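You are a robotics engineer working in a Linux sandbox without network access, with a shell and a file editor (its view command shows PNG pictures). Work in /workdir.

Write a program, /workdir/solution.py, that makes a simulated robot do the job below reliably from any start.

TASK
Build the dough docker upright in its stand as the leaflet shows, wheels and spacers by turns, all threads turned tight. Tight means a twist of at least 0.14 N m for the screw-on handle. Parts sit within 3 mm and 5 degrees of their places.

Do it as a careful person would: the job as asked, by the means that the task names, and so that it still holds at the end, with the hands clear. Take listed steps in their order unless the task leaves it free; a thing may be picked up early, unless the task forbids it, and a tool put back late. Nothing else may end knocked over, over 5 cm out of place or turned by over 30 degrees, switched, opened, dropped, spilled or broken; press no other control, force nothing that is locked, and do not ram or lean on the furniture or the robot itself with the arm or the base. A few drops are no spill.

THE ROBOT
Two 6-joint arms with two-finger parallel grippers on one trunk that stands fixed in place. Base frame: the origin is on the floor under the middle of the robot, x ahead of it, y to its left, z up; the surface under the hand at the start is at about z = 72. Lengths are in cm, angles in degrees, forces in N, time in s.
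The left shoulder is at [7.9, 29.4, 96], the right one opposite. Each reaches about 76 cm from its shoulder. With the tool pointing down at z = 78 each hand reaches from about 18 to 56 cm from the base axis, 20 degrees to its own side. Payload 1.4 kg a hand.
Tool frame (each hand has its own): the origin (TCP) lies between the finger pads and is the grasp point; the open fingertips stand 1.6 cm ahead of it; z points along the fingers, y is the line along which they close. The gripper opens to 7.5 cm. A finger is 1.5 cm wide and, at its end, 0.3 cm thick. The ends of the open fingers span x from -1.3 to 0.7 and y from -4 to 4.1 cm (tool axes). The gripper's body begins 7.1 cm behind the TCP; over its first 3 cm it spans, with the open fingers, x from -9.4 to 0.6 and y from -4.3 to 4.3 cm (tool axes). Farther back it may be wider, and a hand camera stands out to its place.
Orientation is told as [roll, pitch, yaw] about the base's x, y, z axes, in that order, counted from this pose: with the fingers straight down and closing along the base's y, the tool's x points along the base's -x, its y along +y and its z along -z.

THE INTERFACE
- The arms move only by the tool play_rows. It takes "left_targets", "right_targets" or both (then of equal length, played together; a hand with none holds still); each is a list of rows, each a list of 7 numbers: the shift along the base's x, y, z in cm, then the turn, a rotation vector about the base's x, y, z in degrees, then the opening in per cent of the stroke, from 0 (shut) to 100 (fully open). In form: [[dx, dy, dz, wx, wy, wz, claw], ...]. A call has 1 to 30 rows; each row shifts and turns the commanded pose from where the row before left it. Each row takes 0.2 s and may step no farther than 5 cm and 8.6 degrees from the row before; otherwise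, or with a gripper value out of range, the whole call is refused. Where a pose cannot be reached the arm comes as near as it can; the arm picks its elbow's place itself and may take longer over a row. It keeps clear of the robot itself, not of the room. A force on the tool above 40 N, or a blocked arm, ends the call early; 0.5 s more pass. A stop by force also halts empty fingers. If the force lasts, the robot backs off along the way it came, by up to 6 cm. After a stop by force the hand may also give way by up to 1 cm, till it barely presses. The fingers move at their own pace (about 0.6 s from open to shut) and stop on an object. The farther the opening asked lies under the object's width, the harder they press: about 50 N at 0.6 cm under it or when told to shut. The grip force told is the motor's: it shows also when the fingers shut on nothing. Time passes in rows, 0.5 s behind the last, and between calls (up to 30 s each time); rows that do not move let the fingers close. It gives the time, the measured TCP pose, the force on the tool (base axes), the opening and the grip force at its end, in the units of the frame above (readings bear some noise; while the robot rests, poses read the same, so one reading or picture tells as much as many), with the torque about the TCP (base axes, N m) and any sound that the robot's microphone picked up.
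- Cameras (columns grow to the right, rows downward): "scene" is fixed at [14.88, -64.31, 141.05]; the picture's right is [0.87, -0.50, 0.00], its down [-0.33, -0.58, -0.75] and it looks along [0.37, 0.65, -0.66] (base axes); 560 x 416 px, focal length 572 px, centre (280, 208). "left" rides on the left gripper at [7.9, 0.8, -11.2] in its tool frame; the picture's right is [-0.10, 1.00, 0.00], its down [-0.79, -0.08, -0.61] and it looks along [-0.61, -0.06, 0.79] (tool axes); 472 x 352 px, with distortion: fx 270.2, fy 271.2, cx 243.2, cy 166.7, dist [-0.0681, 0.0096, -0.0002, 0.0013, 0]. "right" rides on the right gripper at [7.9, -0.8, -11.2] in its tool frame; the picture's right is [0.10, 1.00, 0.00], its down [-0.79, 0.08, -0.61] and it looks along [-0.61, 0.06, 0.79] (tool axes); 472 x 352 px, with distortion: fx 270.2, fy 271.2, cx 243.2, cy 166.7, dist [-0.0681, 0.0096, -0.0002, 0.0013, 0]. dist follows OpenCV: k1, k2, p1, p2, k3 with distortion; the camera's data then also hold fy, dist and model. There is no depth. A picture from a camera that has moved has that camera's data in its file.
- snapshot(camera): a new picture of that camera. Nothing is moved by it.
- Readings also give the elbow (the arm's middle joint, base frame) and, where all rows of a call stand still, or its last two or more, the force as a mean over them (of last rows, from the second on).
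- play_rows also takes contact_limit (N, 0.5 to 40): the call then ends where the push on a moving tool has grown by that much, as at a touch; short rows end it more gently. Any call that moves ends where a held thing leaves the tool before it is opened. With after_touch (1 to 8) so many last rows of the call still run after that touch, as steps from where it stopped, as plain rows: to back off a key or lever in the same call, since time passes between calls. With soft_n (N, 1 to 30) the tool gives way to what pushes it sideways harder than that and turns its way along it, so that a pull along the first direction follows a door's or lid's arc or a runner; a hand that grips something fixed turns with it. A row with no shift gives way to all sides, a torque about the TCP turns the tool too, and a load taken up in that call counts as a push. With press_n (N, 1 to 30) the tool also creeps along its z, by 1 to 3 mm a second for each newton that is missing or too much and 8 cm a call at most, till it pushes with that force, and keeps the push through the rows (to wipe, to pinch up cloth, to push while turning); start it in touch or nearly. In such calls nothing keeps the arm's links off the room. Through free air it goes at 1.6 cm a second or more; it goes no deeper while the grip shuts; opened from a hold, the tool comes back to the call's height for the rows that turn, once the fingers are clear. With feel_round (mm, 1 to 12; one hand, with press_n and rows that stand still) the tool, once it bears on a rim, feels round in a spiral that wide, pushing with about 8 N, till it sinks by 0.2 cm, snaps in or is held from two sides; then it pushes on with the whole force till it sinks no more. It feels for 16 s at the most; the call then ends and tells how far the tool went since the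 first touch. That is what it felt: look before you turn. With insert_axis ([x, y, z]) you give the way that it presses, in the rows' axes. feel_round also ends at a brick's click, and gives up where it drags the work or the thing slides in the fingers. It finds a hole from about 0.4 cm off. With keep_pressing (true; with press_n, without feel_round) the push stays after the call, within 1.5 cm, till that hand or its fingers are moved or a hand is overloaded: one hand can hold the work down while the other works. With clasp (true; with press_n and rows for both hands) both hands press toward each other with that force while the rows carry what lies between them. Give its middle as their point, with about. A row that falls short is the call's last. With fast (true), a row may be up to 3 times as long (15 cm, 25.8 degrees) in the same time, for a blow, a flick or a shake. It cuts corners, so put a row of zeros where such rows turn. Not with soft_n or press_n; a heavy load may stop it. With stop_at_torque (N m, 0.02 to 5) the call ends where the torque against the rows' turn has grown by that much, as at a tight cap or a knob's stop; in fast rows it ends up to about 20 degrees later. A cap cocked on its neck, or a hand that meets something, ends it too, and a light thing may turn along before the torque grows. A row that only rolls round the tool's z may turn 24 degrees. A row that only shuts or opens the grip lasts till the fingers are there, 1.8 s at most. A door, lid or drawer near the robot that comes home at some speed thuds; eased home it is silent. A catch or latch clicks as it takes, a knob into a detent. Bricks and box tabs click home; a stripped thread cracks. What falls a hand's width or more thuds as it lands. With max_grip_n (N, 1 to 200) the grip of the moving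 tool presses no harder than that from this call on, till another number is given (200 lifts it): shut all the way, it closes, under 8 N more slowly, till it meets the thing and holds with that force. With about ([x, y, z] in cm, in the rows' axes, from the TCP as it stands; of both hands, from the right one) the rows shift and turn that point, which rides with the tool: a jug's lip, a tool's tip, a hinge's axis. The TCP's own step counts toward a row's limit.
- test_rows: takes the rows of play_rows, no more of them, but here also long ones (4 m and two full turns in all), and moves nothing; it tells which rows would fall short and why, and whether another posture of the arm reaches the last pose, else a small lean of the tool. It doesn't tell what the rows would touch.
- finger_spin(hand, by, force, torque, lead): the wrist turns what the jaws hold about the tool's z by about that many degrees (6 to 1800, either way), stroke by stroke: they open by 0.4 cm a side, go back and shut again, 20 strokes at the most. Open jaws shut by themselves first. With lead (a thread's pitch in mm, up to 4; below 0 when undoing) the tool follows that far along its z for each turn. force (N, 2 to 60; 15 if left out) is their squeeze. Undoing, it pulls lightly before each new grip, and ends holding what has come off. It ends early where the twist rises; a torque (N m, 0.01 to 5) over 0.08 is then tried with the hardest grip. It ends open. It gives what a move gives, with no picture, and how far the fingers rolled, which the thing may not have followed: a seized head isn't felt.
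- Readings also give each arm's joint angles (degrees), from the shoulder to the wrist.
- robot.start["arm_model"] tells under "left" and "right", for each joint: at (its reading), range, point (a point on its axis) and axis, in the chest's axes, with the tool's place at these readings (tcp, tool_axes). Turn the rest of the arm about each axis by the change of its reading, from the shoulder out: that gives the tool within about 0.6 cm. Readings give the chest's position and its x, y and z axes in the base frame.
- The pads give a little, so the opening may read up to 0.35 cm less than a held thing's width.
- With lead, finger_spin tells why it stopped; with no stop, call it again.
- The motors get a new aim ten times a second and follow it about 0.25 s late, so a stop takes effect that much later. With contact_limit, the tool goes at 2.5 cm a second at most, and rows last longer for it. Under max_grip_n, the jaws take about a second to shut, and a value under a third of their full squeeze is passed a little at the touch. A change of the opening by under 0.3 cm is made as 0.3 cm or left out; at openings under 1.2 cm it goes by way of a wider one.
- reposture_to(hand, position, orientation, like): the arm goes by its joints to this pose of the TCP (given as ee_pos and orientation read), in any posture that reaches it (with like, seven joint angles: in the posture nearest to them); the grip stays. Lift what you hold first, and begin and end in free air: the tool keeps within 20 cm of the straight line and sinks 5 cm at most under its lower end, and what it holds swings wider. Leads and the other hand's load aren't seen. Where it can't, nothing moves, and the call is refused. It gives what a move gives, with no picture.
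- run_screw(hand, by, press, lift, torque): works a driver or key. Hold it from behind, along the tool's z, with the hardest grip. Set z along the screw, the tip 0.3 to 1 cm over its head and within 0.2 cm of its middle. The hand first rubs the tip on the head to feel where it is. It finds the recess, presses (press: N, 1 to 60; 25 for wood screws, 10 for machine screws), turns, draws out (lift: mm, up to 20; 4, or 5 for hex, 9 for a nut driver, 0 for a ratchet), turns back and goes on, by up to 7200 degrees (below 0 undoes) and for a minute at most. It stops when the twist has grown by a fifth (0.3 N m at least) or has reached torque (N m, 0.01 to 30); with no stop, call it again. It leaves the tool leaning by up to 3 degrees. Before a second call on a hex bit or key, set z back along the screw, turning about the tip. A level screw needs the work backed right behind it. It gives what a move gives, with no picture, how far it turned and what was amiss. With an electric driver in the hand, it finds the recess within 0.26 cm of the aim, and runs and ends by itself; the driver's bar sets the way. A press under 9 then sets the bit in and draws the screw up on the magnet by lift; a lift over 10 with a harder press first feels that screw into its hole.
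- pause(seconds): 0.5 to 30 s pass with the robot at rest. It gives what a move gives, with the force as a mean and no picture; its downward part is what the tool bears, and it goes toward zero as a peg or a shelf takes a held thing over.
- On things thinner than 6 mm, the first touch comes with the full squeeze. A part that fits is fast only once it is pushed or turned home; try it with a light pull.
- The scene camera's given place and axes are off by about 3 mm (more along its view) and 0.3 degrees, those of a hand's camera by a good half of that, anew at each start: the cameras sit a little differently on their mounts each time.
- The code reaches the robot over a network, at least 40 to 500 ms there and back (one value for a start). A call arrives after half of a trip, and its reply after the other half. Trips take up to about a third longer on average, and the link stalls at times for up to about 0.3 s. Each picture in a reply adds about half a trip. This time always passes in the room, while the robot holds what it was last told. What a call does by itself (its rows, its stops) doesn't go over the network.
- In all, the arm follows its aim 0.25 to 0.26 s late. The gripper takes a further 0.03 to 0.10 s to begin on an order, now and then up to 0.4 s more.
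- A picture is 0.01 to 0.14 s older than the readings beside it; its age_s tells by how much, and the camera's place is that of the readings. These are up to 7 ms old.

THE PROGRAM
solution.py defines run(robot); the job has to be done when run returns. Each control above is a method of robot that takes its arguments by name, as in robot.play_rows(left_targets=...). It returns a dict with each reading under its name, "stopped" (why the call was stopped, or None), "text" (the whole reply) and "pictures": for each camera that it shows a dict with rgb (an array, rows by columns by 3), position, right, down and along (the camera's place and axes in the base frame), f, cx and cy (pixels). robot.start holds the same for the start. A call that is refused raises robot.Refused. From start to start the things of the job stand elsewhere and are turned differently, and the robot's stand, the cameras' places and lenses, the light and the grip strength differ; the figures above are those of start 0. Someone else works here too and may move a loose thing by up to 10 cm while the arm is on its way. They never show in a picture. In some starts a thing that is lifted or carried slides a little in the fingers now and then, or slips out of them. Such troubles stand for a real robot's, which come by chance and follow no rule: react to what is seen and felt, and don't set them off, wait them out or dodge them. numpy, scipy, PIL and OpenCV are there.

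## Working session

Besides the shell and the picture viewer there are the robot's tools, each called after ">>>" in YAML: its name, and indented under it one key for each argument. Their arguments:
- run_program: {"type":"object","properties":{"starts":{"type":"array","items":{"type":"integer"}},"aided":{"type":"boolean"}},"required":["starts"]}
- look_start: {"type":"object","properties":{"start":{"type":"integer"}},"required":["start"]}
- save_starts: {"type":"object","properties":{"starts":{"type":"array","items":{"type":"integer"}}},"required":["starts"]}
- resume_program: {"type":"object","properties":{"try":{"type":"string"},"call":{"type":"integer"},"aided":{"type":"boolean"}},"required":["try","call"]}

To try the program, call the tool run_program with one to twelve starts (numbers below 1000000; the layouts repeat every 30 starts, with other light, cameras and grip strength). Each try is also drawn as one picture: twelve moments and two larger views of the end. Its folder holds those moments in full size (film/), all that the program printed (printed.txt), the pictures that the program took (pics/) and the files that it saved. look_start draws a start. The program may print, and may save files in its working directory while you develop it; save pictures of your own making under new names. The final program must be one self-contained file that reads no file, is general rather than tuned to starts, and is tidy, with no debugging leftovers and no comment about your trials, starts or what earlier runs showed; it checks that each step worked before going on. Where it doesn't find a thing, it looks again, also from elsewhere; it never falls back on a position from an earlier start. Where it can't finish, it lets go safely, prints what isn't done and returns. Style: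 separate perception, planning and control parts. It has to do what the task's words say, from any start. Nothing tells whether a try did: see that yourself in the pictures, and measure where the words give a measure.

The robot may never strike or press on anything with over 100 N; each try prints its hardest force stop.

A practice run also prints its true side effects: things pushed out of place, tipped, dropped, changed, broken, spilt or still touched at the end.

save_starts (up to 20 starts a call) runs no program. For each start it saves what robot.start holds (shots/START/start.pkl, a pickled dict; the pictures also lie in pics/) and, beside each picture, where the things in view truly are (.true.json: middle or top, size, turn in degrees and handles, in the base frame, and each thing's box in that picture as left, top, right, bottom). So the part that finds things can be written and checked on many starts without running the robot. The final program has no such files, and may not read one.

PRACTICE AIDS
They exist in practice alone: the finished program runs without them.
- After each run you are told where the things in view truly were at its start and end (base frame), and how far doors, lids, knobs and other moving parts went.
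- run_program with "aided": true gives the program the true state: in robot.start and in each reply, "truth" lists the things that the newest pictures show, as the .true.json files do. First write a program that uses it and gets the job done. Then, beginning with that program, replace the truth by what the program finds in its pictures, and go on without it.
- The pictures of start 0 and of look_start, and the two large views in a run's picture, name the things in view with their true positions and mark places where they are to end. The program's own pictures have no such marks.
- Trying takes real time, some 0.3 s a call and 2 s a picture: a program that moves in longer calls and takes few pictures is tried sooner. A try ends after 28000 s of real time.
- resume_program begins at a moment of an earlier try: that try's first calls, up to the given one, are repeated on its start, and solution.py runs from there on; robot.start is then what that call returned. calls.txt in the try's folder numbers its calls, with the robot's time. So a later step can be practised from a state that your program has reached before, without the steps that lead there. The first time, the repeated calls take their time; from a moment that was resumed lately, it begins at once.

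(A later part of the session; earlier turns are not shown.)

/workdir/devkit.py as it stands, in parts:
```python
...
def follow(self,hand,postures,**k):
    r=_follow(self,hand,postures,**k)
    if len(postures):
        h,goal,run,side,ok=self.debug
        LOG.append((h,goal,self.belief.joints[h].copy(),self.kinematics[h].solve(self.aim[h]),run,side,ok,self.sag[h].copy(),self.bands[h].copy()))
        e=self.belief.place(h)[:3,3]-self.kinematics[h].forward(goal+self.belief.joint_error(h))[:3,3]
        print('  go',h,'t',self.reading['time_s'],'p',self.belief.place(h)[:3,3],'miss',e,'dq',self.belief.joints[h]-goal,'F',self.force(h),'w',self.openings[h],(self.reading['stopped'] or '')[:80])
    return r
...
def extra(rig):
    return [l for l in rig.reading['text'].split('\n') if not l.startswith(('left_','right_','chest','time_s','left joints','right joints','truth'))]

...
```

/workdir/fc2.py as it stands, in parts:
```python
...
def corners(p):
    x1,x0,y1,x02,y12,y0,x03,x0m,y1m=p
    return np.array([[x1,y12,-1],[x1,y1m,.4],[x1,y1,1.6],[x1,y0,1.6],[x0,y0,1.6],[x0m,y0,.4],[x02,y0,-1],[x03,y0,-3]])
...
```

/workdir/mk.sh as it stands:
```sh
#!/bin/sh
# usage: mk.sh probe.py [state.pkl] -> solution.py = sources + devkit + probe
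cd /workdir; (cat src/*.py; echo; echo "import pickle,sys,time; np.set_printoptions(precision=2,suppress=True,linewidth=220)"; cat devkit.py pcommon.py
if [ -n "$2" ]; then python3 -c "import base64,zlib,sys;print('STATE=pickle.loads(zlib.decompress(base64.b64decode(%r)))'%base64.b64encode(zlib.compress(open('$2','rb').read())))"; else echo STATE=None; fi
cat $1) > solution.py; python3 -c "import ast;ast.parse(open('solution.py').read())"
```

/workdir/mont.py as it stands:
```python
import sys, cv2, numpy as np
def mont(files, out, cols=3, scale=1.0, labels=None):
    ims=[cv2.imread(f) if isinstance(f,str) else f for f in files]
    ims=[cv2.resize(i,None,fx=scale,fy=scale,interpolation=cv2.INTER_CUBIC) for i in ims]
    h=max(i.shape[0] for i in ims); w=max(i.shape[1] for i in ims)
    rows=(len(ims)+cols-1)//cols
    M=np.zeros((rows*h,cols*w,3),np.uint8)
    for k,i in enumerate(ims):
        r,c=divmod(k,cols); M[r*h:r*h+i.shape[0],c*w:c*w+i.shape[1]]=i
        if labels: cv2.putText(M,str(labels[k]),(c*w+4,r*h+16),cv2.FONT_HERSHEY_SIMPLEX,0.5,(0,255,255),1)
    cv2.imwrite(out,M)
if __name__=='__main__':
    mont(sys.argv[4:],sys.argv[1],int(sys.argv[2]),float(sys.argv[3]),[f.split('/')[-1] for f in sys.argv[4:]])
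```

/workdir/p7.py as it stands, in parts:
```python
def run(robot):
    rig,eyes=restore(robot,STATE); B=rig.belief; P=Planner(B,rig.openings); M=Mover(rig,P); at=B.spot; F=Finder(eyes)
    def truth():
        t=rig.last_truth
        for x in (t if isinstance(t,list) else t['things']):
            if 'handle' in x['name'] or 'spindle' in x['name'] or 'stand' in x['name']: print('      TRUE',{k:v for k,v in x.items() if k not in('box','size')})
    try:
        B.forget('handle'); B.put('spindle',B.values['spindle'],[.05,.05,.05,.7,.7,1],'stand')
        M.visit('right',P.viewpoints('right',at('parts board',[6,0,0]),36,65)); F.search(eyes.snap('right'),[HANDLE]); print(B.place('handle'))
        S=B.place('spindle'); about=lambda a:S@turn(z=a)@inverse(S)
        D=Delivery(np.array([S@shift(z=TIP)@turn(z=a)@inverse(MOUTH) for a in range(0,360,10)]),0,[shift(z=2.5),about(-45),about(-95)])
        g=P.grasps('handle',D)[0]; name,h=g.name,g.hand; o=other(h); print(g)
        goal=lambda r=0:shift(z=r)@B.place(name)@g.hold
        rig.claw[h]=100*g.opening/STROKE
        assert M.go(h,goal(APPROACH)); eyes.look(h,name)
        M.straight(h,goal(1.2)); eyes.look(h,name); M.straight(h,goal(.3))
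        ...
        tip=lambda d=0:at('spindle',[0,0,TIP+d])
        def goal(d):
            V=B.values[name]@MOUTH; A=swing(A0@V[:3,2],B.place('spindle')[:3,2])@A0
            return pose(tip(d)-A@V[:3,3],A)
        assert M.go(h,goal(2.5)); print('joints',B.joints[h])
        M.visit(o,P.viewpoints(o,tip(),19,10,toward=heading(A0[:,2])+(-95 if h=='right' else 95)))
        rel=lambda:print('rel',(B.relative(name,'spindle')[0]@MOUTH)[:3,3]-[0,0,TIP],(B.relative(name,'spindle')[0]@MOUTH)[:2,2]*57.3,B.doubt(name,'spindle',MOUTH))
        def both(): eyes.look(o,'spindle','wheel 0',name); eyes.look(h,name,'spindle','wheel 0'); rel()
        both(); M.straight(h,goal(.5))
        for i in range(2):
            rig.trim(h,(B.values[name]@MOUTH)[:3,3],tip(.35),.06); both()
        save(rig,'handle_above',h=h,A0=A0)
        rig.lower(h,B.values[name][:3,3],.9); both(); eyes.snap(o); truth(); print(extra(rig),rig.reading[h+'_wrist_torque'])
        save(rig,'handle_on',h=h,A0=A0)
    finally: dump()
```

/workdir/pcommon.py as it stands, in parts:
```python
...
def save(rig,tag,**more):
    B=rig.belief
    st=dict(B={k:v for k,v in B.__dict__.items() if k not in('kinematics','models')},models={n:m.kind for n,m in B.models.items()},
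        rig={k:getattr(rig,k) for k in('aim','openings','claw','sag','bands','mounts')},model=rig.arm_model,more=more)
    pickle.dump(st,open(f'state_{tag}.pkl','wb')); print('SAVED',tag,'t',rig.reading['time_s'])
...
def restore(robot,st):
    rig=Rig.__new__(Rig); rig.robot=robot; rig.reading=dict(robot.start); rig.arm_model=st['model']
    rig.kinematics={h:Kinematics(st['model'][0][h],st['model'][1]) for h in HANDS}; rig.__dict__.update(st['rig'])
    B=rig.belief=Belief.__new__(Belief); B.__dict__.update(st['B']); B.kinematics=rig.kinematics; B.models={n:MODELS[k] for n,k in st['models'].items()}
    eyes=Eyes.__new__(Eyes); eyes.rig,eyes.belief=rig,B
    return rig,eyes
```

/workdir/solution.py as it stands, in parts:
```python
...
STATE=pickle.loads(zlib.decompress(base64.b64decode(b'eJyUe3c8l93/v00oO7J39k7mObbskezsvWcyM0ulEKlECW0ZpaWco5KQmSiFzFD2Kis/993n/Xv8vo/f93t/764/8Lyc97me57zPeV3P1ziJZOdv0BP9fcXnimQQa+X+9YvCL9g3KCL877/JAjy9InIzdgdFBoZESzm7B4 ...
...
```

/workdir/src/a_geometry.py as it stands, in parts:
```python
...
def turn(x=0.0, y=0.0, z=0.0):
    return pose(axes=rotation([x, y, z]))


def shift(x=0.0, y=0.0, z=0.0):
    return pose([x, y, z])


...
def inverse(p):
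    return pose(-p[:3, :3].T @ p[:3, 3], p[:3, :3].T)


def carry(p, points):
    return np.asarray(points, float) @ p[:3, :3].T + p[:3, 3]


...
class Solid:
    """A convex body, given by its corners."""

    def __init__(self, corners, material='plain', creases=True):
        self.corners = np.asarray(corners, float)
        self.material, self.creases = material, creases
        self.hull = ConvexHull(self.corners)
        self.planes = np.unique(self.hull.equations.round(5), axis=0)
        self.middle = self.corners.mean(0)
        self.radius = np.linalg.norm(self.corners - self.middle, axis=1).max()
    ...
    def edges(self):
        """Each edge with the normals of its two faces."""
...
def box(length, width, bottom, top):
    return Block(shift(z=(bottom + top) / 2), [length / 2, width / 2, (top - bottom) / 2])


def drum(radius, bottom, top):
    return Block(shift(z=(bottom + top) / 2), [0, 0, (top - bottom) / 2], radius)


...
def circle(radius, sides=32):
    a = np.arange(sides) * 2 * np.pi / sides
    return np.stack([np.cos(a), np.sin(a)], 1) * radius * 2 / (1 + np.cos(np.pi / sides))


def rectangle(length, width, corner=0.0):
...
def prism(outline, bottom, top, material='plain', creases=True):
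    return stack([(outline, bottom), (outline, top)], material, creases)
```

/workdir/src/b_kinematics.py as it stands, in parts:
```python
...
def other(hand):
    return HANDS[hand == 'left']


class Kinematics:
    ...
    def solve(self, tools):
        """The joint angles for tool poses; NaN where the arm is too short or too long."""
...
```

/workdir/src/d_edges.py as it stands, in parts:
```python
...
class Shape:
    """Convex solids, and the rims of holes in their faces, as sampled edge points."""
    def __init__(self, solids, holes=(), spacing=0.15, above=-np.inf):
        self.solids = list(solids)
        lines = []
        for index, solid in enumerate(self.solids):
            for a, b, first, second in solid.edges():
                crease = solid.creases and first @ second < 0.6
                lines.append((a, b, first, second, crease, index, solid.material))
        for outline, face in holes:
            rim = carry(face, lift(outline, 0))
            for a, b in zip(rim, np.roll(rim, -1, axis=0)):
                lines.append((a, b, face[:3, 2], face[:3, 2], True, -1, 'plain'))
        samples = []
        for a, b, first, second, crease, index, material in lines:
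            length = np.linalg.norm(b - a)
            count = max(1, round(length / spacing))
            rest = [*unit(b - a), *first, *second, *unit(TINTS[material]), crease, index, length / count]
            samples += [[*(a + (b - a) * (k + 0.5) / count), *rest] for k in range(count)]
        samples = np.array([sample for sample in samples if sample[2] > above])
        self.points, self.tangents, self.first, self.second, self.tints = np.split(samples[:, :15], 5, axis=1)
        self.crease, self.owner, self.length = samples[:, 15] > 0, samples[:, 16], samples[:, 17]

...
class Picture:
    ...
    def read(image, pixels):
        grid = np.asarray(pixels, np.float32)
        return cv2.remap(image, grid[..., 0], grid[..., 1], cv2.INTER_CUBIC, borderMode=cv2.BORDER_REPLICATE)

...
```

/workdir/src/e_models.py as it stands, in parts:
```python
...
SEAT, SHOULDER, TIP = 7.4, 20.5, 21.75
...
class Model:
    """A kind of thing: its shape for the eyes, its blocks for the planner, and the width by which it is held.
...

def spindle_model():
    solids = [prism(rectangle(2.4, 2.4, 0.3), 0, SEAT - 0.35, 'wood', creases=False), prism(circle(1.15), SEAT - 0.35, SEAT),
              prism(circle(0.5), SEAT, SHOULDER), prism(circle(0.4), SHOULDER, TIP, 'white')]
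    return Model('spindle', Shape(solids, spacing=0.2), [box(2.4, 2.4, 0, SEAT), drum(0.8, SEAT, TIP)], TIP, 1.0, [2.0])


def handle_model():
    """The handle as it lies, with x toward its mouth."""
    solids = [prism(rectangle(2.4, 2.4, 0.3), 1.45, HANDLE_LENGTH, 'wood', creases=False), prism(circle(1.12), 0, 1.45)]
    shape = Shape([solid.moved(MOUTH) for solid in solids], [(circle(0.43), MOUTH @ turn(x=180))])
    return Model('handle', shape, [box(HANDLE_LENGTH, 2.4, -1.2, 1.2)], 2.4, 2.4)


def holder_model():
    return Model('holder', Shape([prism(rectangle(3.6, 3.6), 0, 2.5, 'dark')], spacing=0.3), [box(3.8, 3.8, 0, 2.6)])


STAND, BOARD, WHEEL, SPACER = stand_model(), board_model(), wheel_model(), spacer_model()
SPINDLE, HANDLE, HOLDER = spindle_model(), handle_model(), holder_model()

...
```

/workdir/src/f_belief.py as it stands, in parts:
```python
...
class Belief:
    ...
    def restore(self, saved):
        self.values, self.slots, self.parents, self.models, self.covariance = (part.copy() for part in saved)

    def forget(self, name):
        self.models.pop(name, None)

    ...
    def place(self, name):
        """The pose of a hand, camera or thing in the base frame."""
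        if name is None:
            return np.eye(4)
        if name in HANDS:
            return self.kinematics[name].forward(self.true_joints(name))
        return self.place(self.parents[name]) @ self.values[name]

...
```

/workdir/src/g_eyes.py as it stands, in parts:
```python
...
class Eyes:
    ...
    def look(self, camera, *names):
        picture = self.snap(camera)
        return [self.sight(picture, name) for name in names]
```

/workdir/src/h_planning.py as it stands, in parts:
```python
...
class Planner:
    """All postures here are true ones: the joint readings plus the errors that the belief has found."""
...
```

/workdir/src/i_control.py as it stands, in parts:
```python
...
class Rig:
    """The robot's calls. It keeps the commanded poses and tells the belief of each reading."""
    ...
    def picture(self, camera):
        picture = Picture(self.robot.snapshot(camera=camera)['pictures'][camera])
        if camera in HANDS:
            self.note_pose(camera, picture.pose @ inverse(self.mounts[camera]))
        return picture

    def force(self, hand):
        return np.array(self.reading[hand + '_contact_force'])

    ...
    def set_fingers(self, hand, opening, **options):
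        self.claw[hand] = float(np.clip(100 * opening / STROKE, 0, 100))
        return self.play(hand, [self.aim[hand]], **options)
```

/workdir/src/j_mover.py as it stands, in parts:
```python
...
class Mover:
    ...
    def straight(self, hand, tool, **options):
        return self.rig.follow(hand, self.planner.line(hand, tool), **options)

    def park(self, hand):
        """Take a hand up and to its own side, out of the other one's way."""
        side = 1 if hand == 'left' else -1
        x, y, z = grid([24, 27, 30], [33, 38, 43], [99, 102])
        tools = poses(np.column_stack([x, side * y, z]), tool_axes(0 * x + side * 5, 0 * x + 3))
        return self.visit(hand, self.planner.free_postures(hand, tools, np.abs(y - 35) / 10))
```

View /workdir/v/a.png

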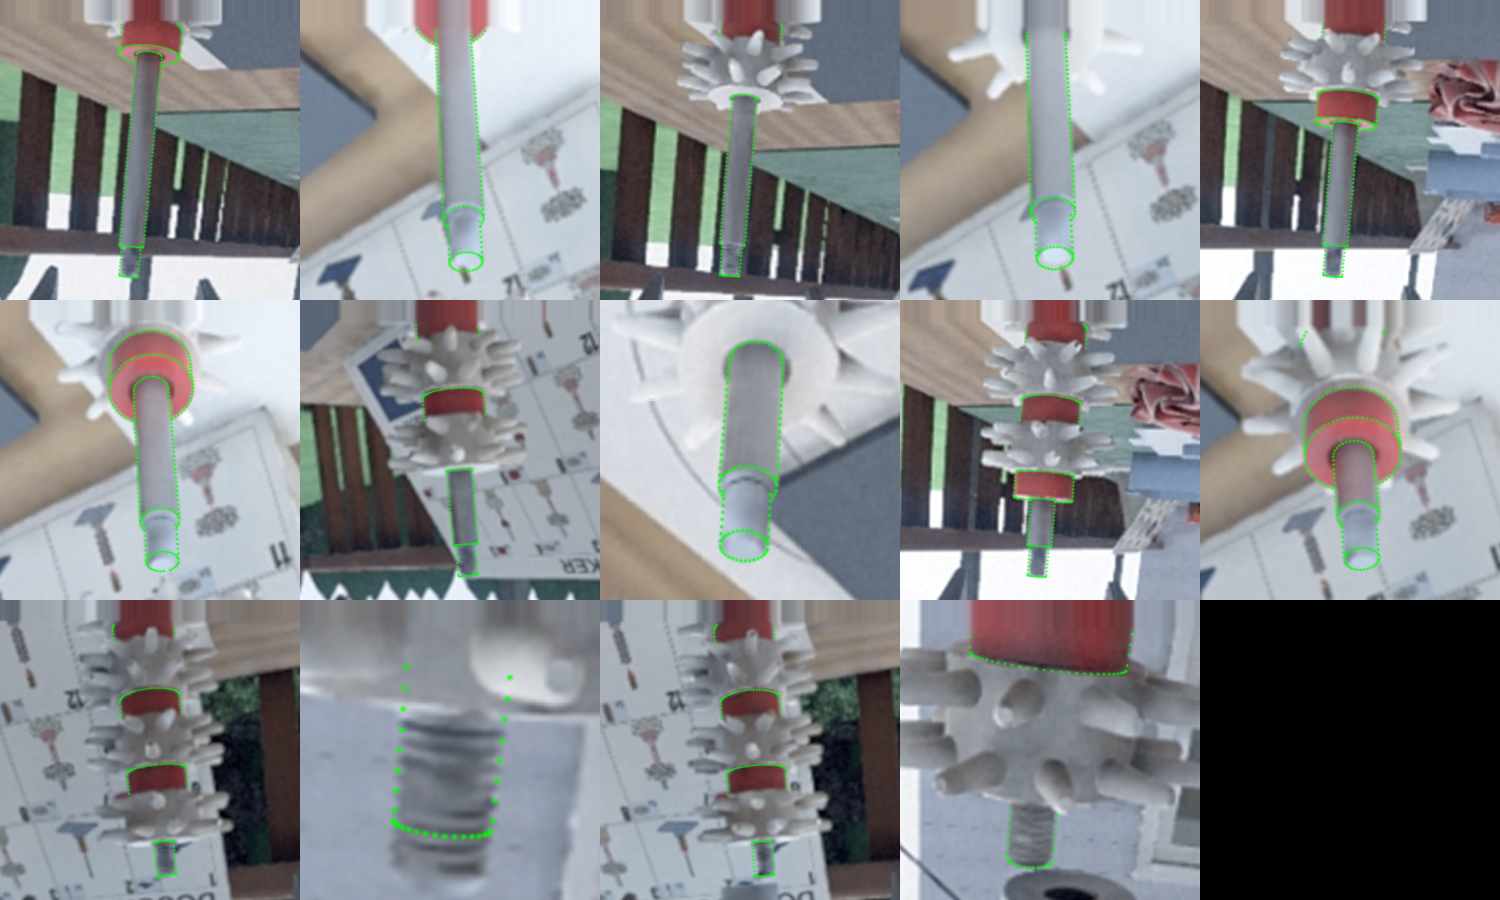

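```bash
cd /workdir && python3 - <<'E'
def sub(f,a,b,n=1):
    s=open(f).read(); assert a in s,(f,a); open(f,'w').write(s.replace(a,b,n))
sub('src/d_edges.py',"in solid.edges():","in solid.edges() if solid.material else ():")
sub('src/a_geometry.py','"""A convex body, given by its corners."""','"""A convex body, given by its corners. One without a material hides things, but shows no edges."""')
s=open('src/e_models.py').read()
i=s.index('def spindle_model'); j=s.index('def handle_model')
s=s[:i]+'''def stack_top(count):
    return SEAT + sum(ring.height for ring in RINGS[:count])


def spindle_model(count):
    """The spindle with so many rings on it."""
    top = stack_top(count)
    solids = [prism(rectangle(2.4, 2.4, 0.3), 0, SEAT - 0.35, 'wood', creases=False), prism(circle(1.15), SEAT - 0.35, SEAT),
              prism(circle(0.4), SHOULDER - 0.1, TIP)]
    solids += [prism(circle(0.5), top, SHOULDER)] if top < SHOULDER - 0.3 else []
    for k, ring in enumerate(RINGS[:count]):
        radius, material = (1.2, 'red') if ring is SPACER else (1.52, None)
        solids.append(prism(circle(radius), stack_top(k), stack_top(k + 1), material))
    blocks = [box(2.4, 2.4, 0, SEAT), drum(0.8, SEAT, TIP)] + [drum(2.75, SEAT, top)] * (count > 0)
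    return Model('spindle', Shape(solids), blocks, TIP, 1.0, [2.0])


'''+s[j:]
s=s.replace("SPINDLE, HANDLE, HOLDER = spindle_model(), handle_model(), holder_model()","RINGS = [WHEEL, SPACER] * 4 + [WHEEL]\nSPINDLE, HANDLE, HOLDER = spindle_model(0), handle_model(), holder_model()")
open('src/e_models.py','w').write(s)
sub('pcommon.py',"    eyes=Eyes.__new__","    if st.get('count'): B.models['spindle']=spindle_model(st['count'])\n    eyes=Eyes.__new__")
sub('pcommon.py',"more=more)","more=more,count=sum(s.material in('red',None) for s in B.models['spindle'].shape.solids))")
sub('p7.py',"B.forget('handle');","[B.forget(n) for n,m in list(B.models.items()) if m in(WHEEL,SPACER,HANDLE)]; B.models['spindle']=spindle_model(9);")
sub('p7.py',"def both(): eyes.look(o,'spindle','wheel 0',name); eyes.look(h,name,'spindle','wheel 0'); rel()","def both(): eyes.look(o,'spindle',name); eyes.look(h,name,'spindle'); rel()")
sub('p7.py',"both(); M.straight(h,goal(.5))","eyes.look(o,'spindle',name); M.straight(h,goal(.8)); both(); M.straight(h,goal(.5))")
sub('p7.py',"        save(rig,'handle_on',h=h,A0=A0)\n","""        save(rig,'handle_on',h=h,A0=A0)
        for i in range(3):
            S=B.place('spindle'); T=B.place(h); K=rig.kinematics[h]
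            rig.follow(h,K.solve([S@turn(z=-a)@inverse(S)@T for a in range(3,31,3)]),free=False); print(extra(rig),rig.reading[h+'_wrist_torque'])
            eyes.look(o,'spindle',name); rel(); truth()
""")
E
./mk.sh p7.py runs/016_start0/state_wheel0.pkl
```

```text
(no output)
```

>>> resume_program:
  try: "runs/016_start0"
  call: 438
  aided: true

```text
start 0: the program ran to its end; ended at 608 s after 39 calls; force stops 0; side effects: dk handle is still touched; picture: runs/018_start0/film.png
truly, at the start (base frame, cm): docker stand middle [43.4, 7.6, 74.6], turned -30.0 degrees; docker spindle middle [40.6, -26.4, 83.9], turned -88.0 degrees; spiked wheel middle [32.1, 27.2, 73.9], turned -109.0 degrees; red spacer middle [51.2, -29.5, 73.5], turned -88.0 degrees; spiked wheel middle [34.3, 38.2, 73.9], turned -27.0 degrees; red spacer middle [27.0, -9.5, 73.5], turned 71.0 degrees; spiked wheel middle [54.8, 47.5, 73.9], turned -63.0 degrees; red spacer middle [26.1, -16.3, 73.5], turned -21.0 degrees; spiked wheel middle [45.8, 43.8, 73.9], turned -158.0 degrees; red spacer middle [46.9, -25.3, 73.5], turned -43.0 degrees; spiked wheel middle [48.8, 34.5, 73.9], turned 156.0 degrees; screw-on handle middle [45.7, -20.2, 74.2], turned 102.0 degrees; docker parts board middle [38.3, -19.5, 73.7], turned -88.0 degrees; spiked wheel board middle [43.2, 39.1, 72.5], turned -91.0 degrees; docker leaflet middle [69.8, -14.8, 85.3], turned -90.0 degrees
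truly, at the end (base frame, cm): docker stand middle [43.4, 7.6, 74.7], turned -30.0 degrees; docker spindle middle [43.8, 7.3, 84.2], turned -30.0 degrees; spiked wheel middle [44.1, 7.0, 92.7], turned 170.0 degrees; red spacer middle [43.8, 7.3, 83.0], turned -40.0 degrees; spiked wheel middle [44.0, 7.1, 89.9], turned -65.0 degrees; red spacer middle [43.9, 7.2, 85.8], turned 111.0 degrees; spiked wheel middle [43.8, 7.3, 84.4], turned -109.0 degrees; red spacer middle [44.0, 7.1, 88.6], turned 25.0 degrees; spiked wheel middle [43.7, 7.3, 81.6], turned 150.0 degrees; red spacer middle [44.1, 7.0, 91.3], turned -83.0 degrees; spiked wheel middle [43.9, 7.1, 87.2], turned 124.0 degrees; screw-on handle middle [44.4, 6.8, 98.3], turned -158.0 degrees; docker parts board middle [38.3, -19.5, 73.7], turned -88.0 degrees; docker leaflet middle [69.8, -14.8, 85.3], turned -90.0 degrees; spiked wheel board middle [43.2, 39.1, 72.5], turned -91.0 degrees
8] dq [-0.03 -0.17 -0.12  0.39 -0.2  -0.04] F [ 4.6  3.5 -2.9] w 2.34 
[] [0.13, -0.06, 0.08]
   see  16 left   spindle   ok sup 0.73 len  182 share 0.40 surp   1.0 [-0.1  -0.01 -0.03 -0.03  0.09 -0.04]
   see  16 left   handle    ok sup 0.77 len  224 share 0.85 surp   1.5 [ 0.12  0.03 -0.08  0.06 -0.34 -0.01]
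rel [ 0.02  0.03 -0.38] [-0.44  0.23] [0.05 0.1  0.04 0.29 0.2  1.04]
      TRUE {'name': 'docker stand', 'centre': [43.4, 7.6, 74.6], 'yaw': -30.0, 'tilt': 0, 'foot_top_z': [72.0, 77.2]}
      TRUE {'name': 'docker spindle', 'centre': [43.4, 7.7, 84.1], 'yaw': -31.0, 'tilt': 0, 'foot_top_z': [73.2, 95.0]}
      TRUE {'name': 'screw-on handle', 'centre': [43.4, 7.8, 98.2], 'yaw': -121.0, 'tilt': 1, 'foot_top_z': [94.5, 101.9]}
  go right t 605.3 p [43.07  6.43 97.34] miss [ 0.55 -0.63 -0.17] dq [-1.21 -0.04  0.4  -0.18 -0.38  2.4 ] F [ 1.3 -7.   0.6] w 2.34 
[] [0.56, 0.25, 1.08]
   see  17 left   spindle   ok sup 0.82 len  165 share 0.38 surp  12.5 [ 0.33 -0.26  0.08  0.23 -0.11 -0.15]
   see  17 left   handle    ok sup 0.80 len  169 share 0.68 surp   2.4 [ 0.1  -0.02 -0.14 -0.15 -0.1   0.11]
rel [ 0.72 -0.08 -0.6 ] [ 1.77 -0.5 ] [0.08 0.09 0.05 0.3  0.23 1.04]
      TRUE {'name': 'docker stand', 'centre': [43.4, 7.6, 74.6], 'yaw': -30.0, 'tilt': 0, 'foot_top_z': [72.0, 77.2]}
      TRUE {'name': 'docker spindle', 'centre': [43.7, 7.4, 84.1], 'yaw': -30.0, 'tilt': 2, 'foot_top_z': [73.2, 95.0]}
      TRUE {'name': 'screw-on handle', 'centre': [44.1, 7.1, 98.2], 'yaw': -152.0, 'tilt': 2, 'foot_top_z': [94.4, 102.0]}
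  go right t 607.2 p [43.36  6.23 97.42] miss [ 0.7  -0.4   0.07] dq [ -7.92  -8.35  14.06  -7.24 -32.    -1.08] F [-0.9 -8.2  0.3] w 2.34 
['right hand out of reach, approached as far as the arm can: row 4 (row 4: the arm would meet the other arm; short by 0.1 cm and 3.0 degrees)'] [0.33, -0.11, 1.0]
   see  18 left   spindle   ok sup 0.68 len  178 share 0.41 surp  14.8 [ 0.23 -0.2   0.1   0.38  0.08 -0.06]
   see  18 left   handle    ok sup 0.78 len  161 share 0.67 surp   4.0 [ 0.23 -0.06 -0.15 -0.22 -0.37  0.33]
rel [ 1.07 -0.06 -0.64] [ 2.01 -0.88] [0.09 0.09 0.05 0.29 0.24 1.04]
      TRUE {'name': 'docker stand', 'centre': [43.4, 7.6, 74.7], 'yaw': -30.0, 'tilt': 1, 'foot_top_z': [72.0, 77.4]}
      TRUE {'name': 'docker spindle', 'centre': [43.8, 7.3, 84.2], 'yaw': -30.0, 'tilt': 3, 'foot_top_z': [73.3, 95.1]}
      TRUE {'name': 'screw-on handle', 'centre': [44.4, 6.8, 98.3], 'yaw': -158.0, 'tilt': 3, 'foot_top_z': [94.5, 102.1]}
```

```bash
cd /workdir && R=runs/018_start0 && grep -e '^  go' -e ^rel -e "TRUE.*handle" -e SAVED -e '^\[' $R/printed.txt | tail -22 | head -16 | cut -c1-140; tail -14 $R/calls.txt | paste - - - - ; python3 mont.py v/a.png 3 0.5 $R/o016.jpg $R/o017.jpg $R/o018.jpg
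```

```text
  go right t 594.8 p [43.12  6.53 97.88] miss [-0.04 -0.01 -0.32] dq [-0.05  0.39 -0.11  0.23 -0.4  -0.11] F [0.6 0.7 1. ] w 2.34 
  go right t 595.6 p [43.09  6.6  98.09] miss [-0.06  0.06 -0.09] dq [ 0.11  0.01  0.03  0.21  0.11 -0.09] F [ 3.   0.8 -2.4] w 2.34 
  go right t 596.5 p [43.25  6.55 98.09] miss [ 0.07 -0.01 -0.1 ] dq [-0.01  0.02 -0.05  0.4   0.23 -0.08] F [ 2.8  1.  -2.4] w 2.34 
rel [0.11 0.09 0.38] [-0.83 -1.07] [0.05 0.05 0.04 0.25 0.2  1.06]
SAVED handle_above t 596.5
  go right t 598.6 p [43.35  6.47 97.23] miss [-0.01 -0.16 -0.13] dq [-0.13 -0.13  0.39 -0.02  0.02 -0.34] F [-1.5 -1.   1.7] w 2.34 
rel [ 0.09  0.04 -0.36] [-0.36 -0.26] [0.05 0.05 0.04 0.25 0.18 1.04]
      TRUE {'name': 'screw-on handle', 'centre': [43.5, 7.7, 98.2], 'yaw': -91.0, 'tilt': 0, 'foot_top_z': [94.5, 101.9]}
[] [-0.1, 0.04, -0.01]
SAVED handle_on t 598.6
  go right t 602.3 p [42.8   6.71 97.59] miss [-0.02  0.02  0.08] dq [-0.03 -0.17 -0.12  0.39 -0.2  -0.04] F [ 4.6  3.5 -2.9] w 2.34 
[] [0.13, -0.06, 0.08]
rel [ 0.02  0.03 -0.38] [-0.44  0.23] [0.05 0.1  0.04 0.29 0.2  1.04]
      TRUE {'name': 'screw-on handle', 'centre': [43.4, 7.8, 98.2], 'yaw': -121.0, 'tilt': 1, 'foot_top_z': [94.5, 101.9]}
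  go right t 605.3 p [43.07  6.43 97.34] miss [ 0.55 -0.63 -0.17] dq [-1.21 -0.04  0.4  -0.18 -0.38  2.4 ] F [ 1.3 -7.   0.6] w 2.34 
[] [0.56, 0.25, 1.08]
464 595.6 s play_rows	465 596.5 s play_rows	466 596.7 s snapshot	467 597.1 s snapshot
468 598.6 s play_rows	469 598.7 s snapshot	470 599.1 s snapshot	471 599.5 s snapshot
472 602.3 s play_rows	473 602.5 s snapshot	474 605.3 s play_rows	475 605.5 s snapshot
476 607.2 s play_rows	477 607.3 s snapshot		
```

View /workdir/v/a.png

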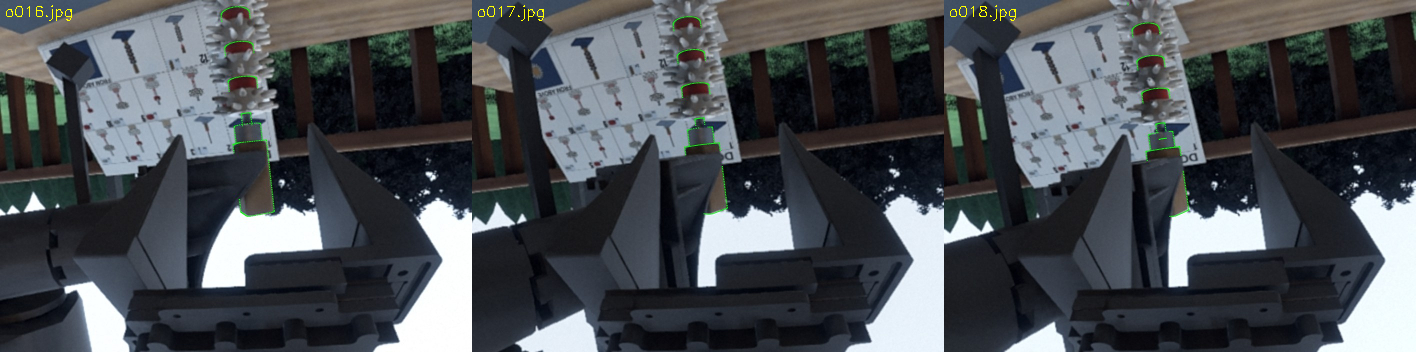

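```bash
cd /workdir && cat > p8.py <<'E'
def run(robot):
    rig,eyes=restore(robot,STATE); B=rig.belief; P=Planner(B,rig.openings); M=Mover(rig,P); at=B.spot; h=STATE['more']['h']; K=rig.kinematics[h]
    def truth():
        rig.picture('scene'); t=rig.last_truth
        return ' '.join('%s %s y%d t%d'%(x['name'][-6:],x['centre'],x['yaw'],x['tilt']) for x in (t if isinstance(t,list) else t['things']) if x['name'][-6:] in('handle','pindle',' stand'))
    Rig.follow=_follow
    print('park',M.park(other(h)))
    S=B.place('spindle'); T=B.place(h)
    arc=lambda a,b,z:K.solve([shift(z=z)@S@turn(z=x)@inverse(S)@T for x in np.linspace(a,b,16)[1:]])
    for i in range(44):
        z=-.03*i
        ok=rig.follow(h,arc(0,-90,z-.05),free=False,stop_at_torque=.25); r=rig.reading
        m=carry(inverse(S)@B.place(h)@inverse(T)@S,[0,0,TIP+2.8])-[0,0,TIP+2.8]
        print(i,'t',r['time_s'],m,'F',rig.force(h),r[h+'_wrist_torque'],r[h+'_width'],r[h+'_grasp_force'],extra(rig),truth() if i%3==0 or i<4 or not ok else '')
        if not ok: save(rig,'stop',h=h,S=S,T=T,z=z); break
        rig.set_fingers(h,5.5); rig.follow(h,arc(-90,0,z)); rig.set_fingers(h,0)
        save(rig,f'stroke{i}',h=h,S=S,T=T,z=z) if i%4==3 else 0
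E
./mk.sh p8.py runs/018_start0/state_handle_on.pkl
```

```text
(no output)
```

>>> resume_program:
  try: "runs/018_start0"
  call: 471
  aided: true

```text
start 0: the program ran to its end; ended at 880 s after 109 calls; force stops 0; side effects: dk handle is still touched; picture: runs/019_start0/film.png
truly, at the start (base frame, cm): docker stand middle [43.4, 7.6, 74.6], turned -30.0 degrees; docker spindle middle [40.6, -26.4, 83.9], turned -88.0 degrees; spiked wheel middle [32.1, 27.2, 73.9], turned -109.0 degrees; red spacer middle [51.2, -29.5, 73.5], turned -88.0 degrees; spiked wheel middle [34.3, 38.2, 73.9], turned -27.0 degrees; red spacer middle [27.0, -9.5, 73.5], turned 71.0 degrees; spiked wheel middle [54.8, 47.5, 73.9], turned -63.0 degrees; red spacer middle [26.1, -16.3, 73.5], turned -21.0 degrees; spiked wheel middle [45.8, 43.8, 73.9], turned -158.0 degrees; red spacer middle [46.9, -25.3, 73.5], turned -43.0 degrees; spiked wheel middle [48.8, 34.5, 73.9], turned 156.0 degrees; screw-on handle middle [45.7, -20.2, 74.2], turned 102.0 degrees; docker parts board middle [38.3, -19.5, 73.7], turned -88.0 degrees; spiked wheel board middle [43.2, 39.1, 72.5], turned -91.0 degrees; docker leaflet middle [69.8, -14.8, 85.3], turned -90.0 degrees
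truly, at the end (base frame, cm): docker stand middle [43.3, 7.2, 74.6], turned -33.0 degrees; docker spindle middle [43.2, 7.3, 84.1], turned -33.0 degrees; spiked wheel middle [43.2, 7.3, 92.6], turned 169.0 degrees; red spacer middle [43.3, 7.3, 82.9], turned -44.0 degrees; spiked wheel middle [43.2, 7.3, 89.8], turned -69.0 degrees; red spacer middle [43.2, 7.3, 85.7], turned 106.0 degrees; spiked wheel middle [43.2, 7.3, 84.3], turned -114.0 degrees; red spacer middle [43.2, 7.3, 88.4], turned 21.0 degrees; spiked wheel middle [43.3, 7.3, 81.5], turned 146.0 degrees; red spacer middle [43.2, 7.3, 91.2], turned -87.0 degrees; spiked wheel middle [43.2, 7.3, 87.1], turned 119.0 degrees; screw-on handle middle [43.2, 7.4, 97.5], turned -95.0 degrees; spiked wheel board middle [43.2, 39.1, 72.5], turned -91.0 degrees; docker parts board middle [38.3, -19.5, 73.7], turned -88.0 degrees; docker leaflet middle [69.8, -14.8, 85.3], turned -90.0 degrees
9.0 [] 
6 t 677.7 [-0.24  0.09 -0.25] F [-2.5 -3.4  0.8] [0.06, 0.19, 0.09] 2.34 50.4 []  stand [43.4, 7.6, 74.6] y-30 t0 pindle [43.2, 7.8, 84.1] y-30 t2 handle [43.0, 8.1, 98.0] y0 t2
7 t 689.7 [-0.2   0.07 -0.12] F [-1.9 -2.5 -0.8] [0.09, 0.0, 0.1] 2.34 49.9 [] 
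SAVED stroke7 t 696.0
8 t 700.9 [-0.3   0.12 -0.31] F [-3.7 -5.4  1.1] [0.05, 0.19, 0.04] 2.34 48.7 [] 
9 t 712.2 [-0.2   0.04 -0.34] F [-1.9 -2.8  0.6] [0.06, 0.22, 0.1] 2.34 49.8 []  stand [43.4, 7.6, 74.6] y-30 t0 pindle [43.3, 7.8, 84.1] y-30 t1 handle [43.0, 8.0, 97.9] y89 t1
10 t 724.9 [-0.19  0.06 -0.17] F [-2.3 -4.4  1.1] [0.07, 0.17, 0.05] 2.34 50.3 [] 
11 t 736.4 [-0.24  0.02 -0.27] F [-0.8 -2.5  0.6] [0.01, 0.04, 0.05] 2.34 49.8 [] 
SAVED stroke11 t 742.2
12 t 747.8 [-0.3   0.05 -0.31] F [-2.2 -5.4  1.2] [0.08, 0.23, 0.06] 2.34 50.4 []  stand [43.4, 7.6, 74.6] y-30 t0 pindle [43.3, 7.8, 84.1] y-30 t1 handle [43.0, 8.1, 97.8] y180 t1
13 t 758.5 [-0.27  0.13 -0.3 ] F [-2.3 -4.7  1.2] [0.14, 0.1, 0.08] 2.34 50.0 [] 
14 t 770.6 [-0.25  0.13 -0.38] F [-3.1 -3.8  0.5] [0.07, 0.1, 0.07] 2.34 50.1 [] 
15 t 782.5 [-0.32  0.07 -0.41] F [-2.7 -6.2  1.9] [0.04, 0.09, 0.05] 2.34 50.0 []  stand [43.4, 7.6, 74.6] y-30 t0 pindle [43.2, 7.8, 84.1] y-30 t2 handle [43.0, 8.1, 97.7] y-90 t2
SAVED stroke15 t 788.6
16 t 793.0 [-0.37  0.13 -0.44] F [-1.6 -2.9  0.8] [0.09, 0.15, 0.07] 2.34 50.1 [] 
17 t 803.9 [-0.28  0.05 -0.52] F [-2.1 -3.7  0.4] [0.02, 0.23, 0.09] 2.34 50.2 [] 
18 t 815.6 [-0.34  0.13 -0.77] F [-3.3 -4.3 -0.3] [0.14, 0.21, 0.05] 2.34 49.1 []  stand [43.4, 7.6, 74.6] y-30 t0 pindle [43.3, 7.8, 84.1] y-30 t2 handle [43.1, 8.2, 97.6] y-1 t2
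19 t 827.6 [-0.19  0.03 -0.45] F [-2.2 -3.1  1.4] [0.04, 0.22, 0.03] 2.34 49.3 [] 
SAVED stroke19 t 833.9
20 t 838.8 [-0.28  0.07 -0.6 ] F [-3.5 -6.7  2.5] [0.13, 0.32, 0.1] 2.34 49.2 [] 
21 t 849.7 [-0.36  0.06 -0.63] F [-3.2 -5.5  2.2] [0.05, 0.3, 0.1] 2.34 50.1 []  stand [43.4, 7.6, 74.6] y-30 t0 pindle [43.3, 7.8, 84.1] y-30 t1 handle [43.1, 8.1, 97.5] y89 t2
22 t 860.7 [-0.35  0.08 -0.84] F [-2.1 -5.1  1.2] [0.07, 0.24, 0.04] 2.34 50.0 [] 
23 t 872.8 [-0.24  0.18 -0.61] F [-1.8 -4.7  1.6] [0.09, 0.3, 0.23] 2.34 49.8 [] 
SAVED stroke23 t 878.8
24 t 879.9 [-0.34 -0.04 -0.6 ] F [-2.3 -1.9  2.3] [-0.03, 0.06, -0.01] 2.34 50.0 ['stopped in row 3 (right hand): the torque grew by the amount asked; the commanded pose is now the measured one']  stand [43.3, 7.2, 74.6] y-33 t0 pindle [43.2, 7.3, 84.1] y-33 t0 handle [43.2, 7.4, 97.5] y-95 t0
SAVED stop t 879.9
```

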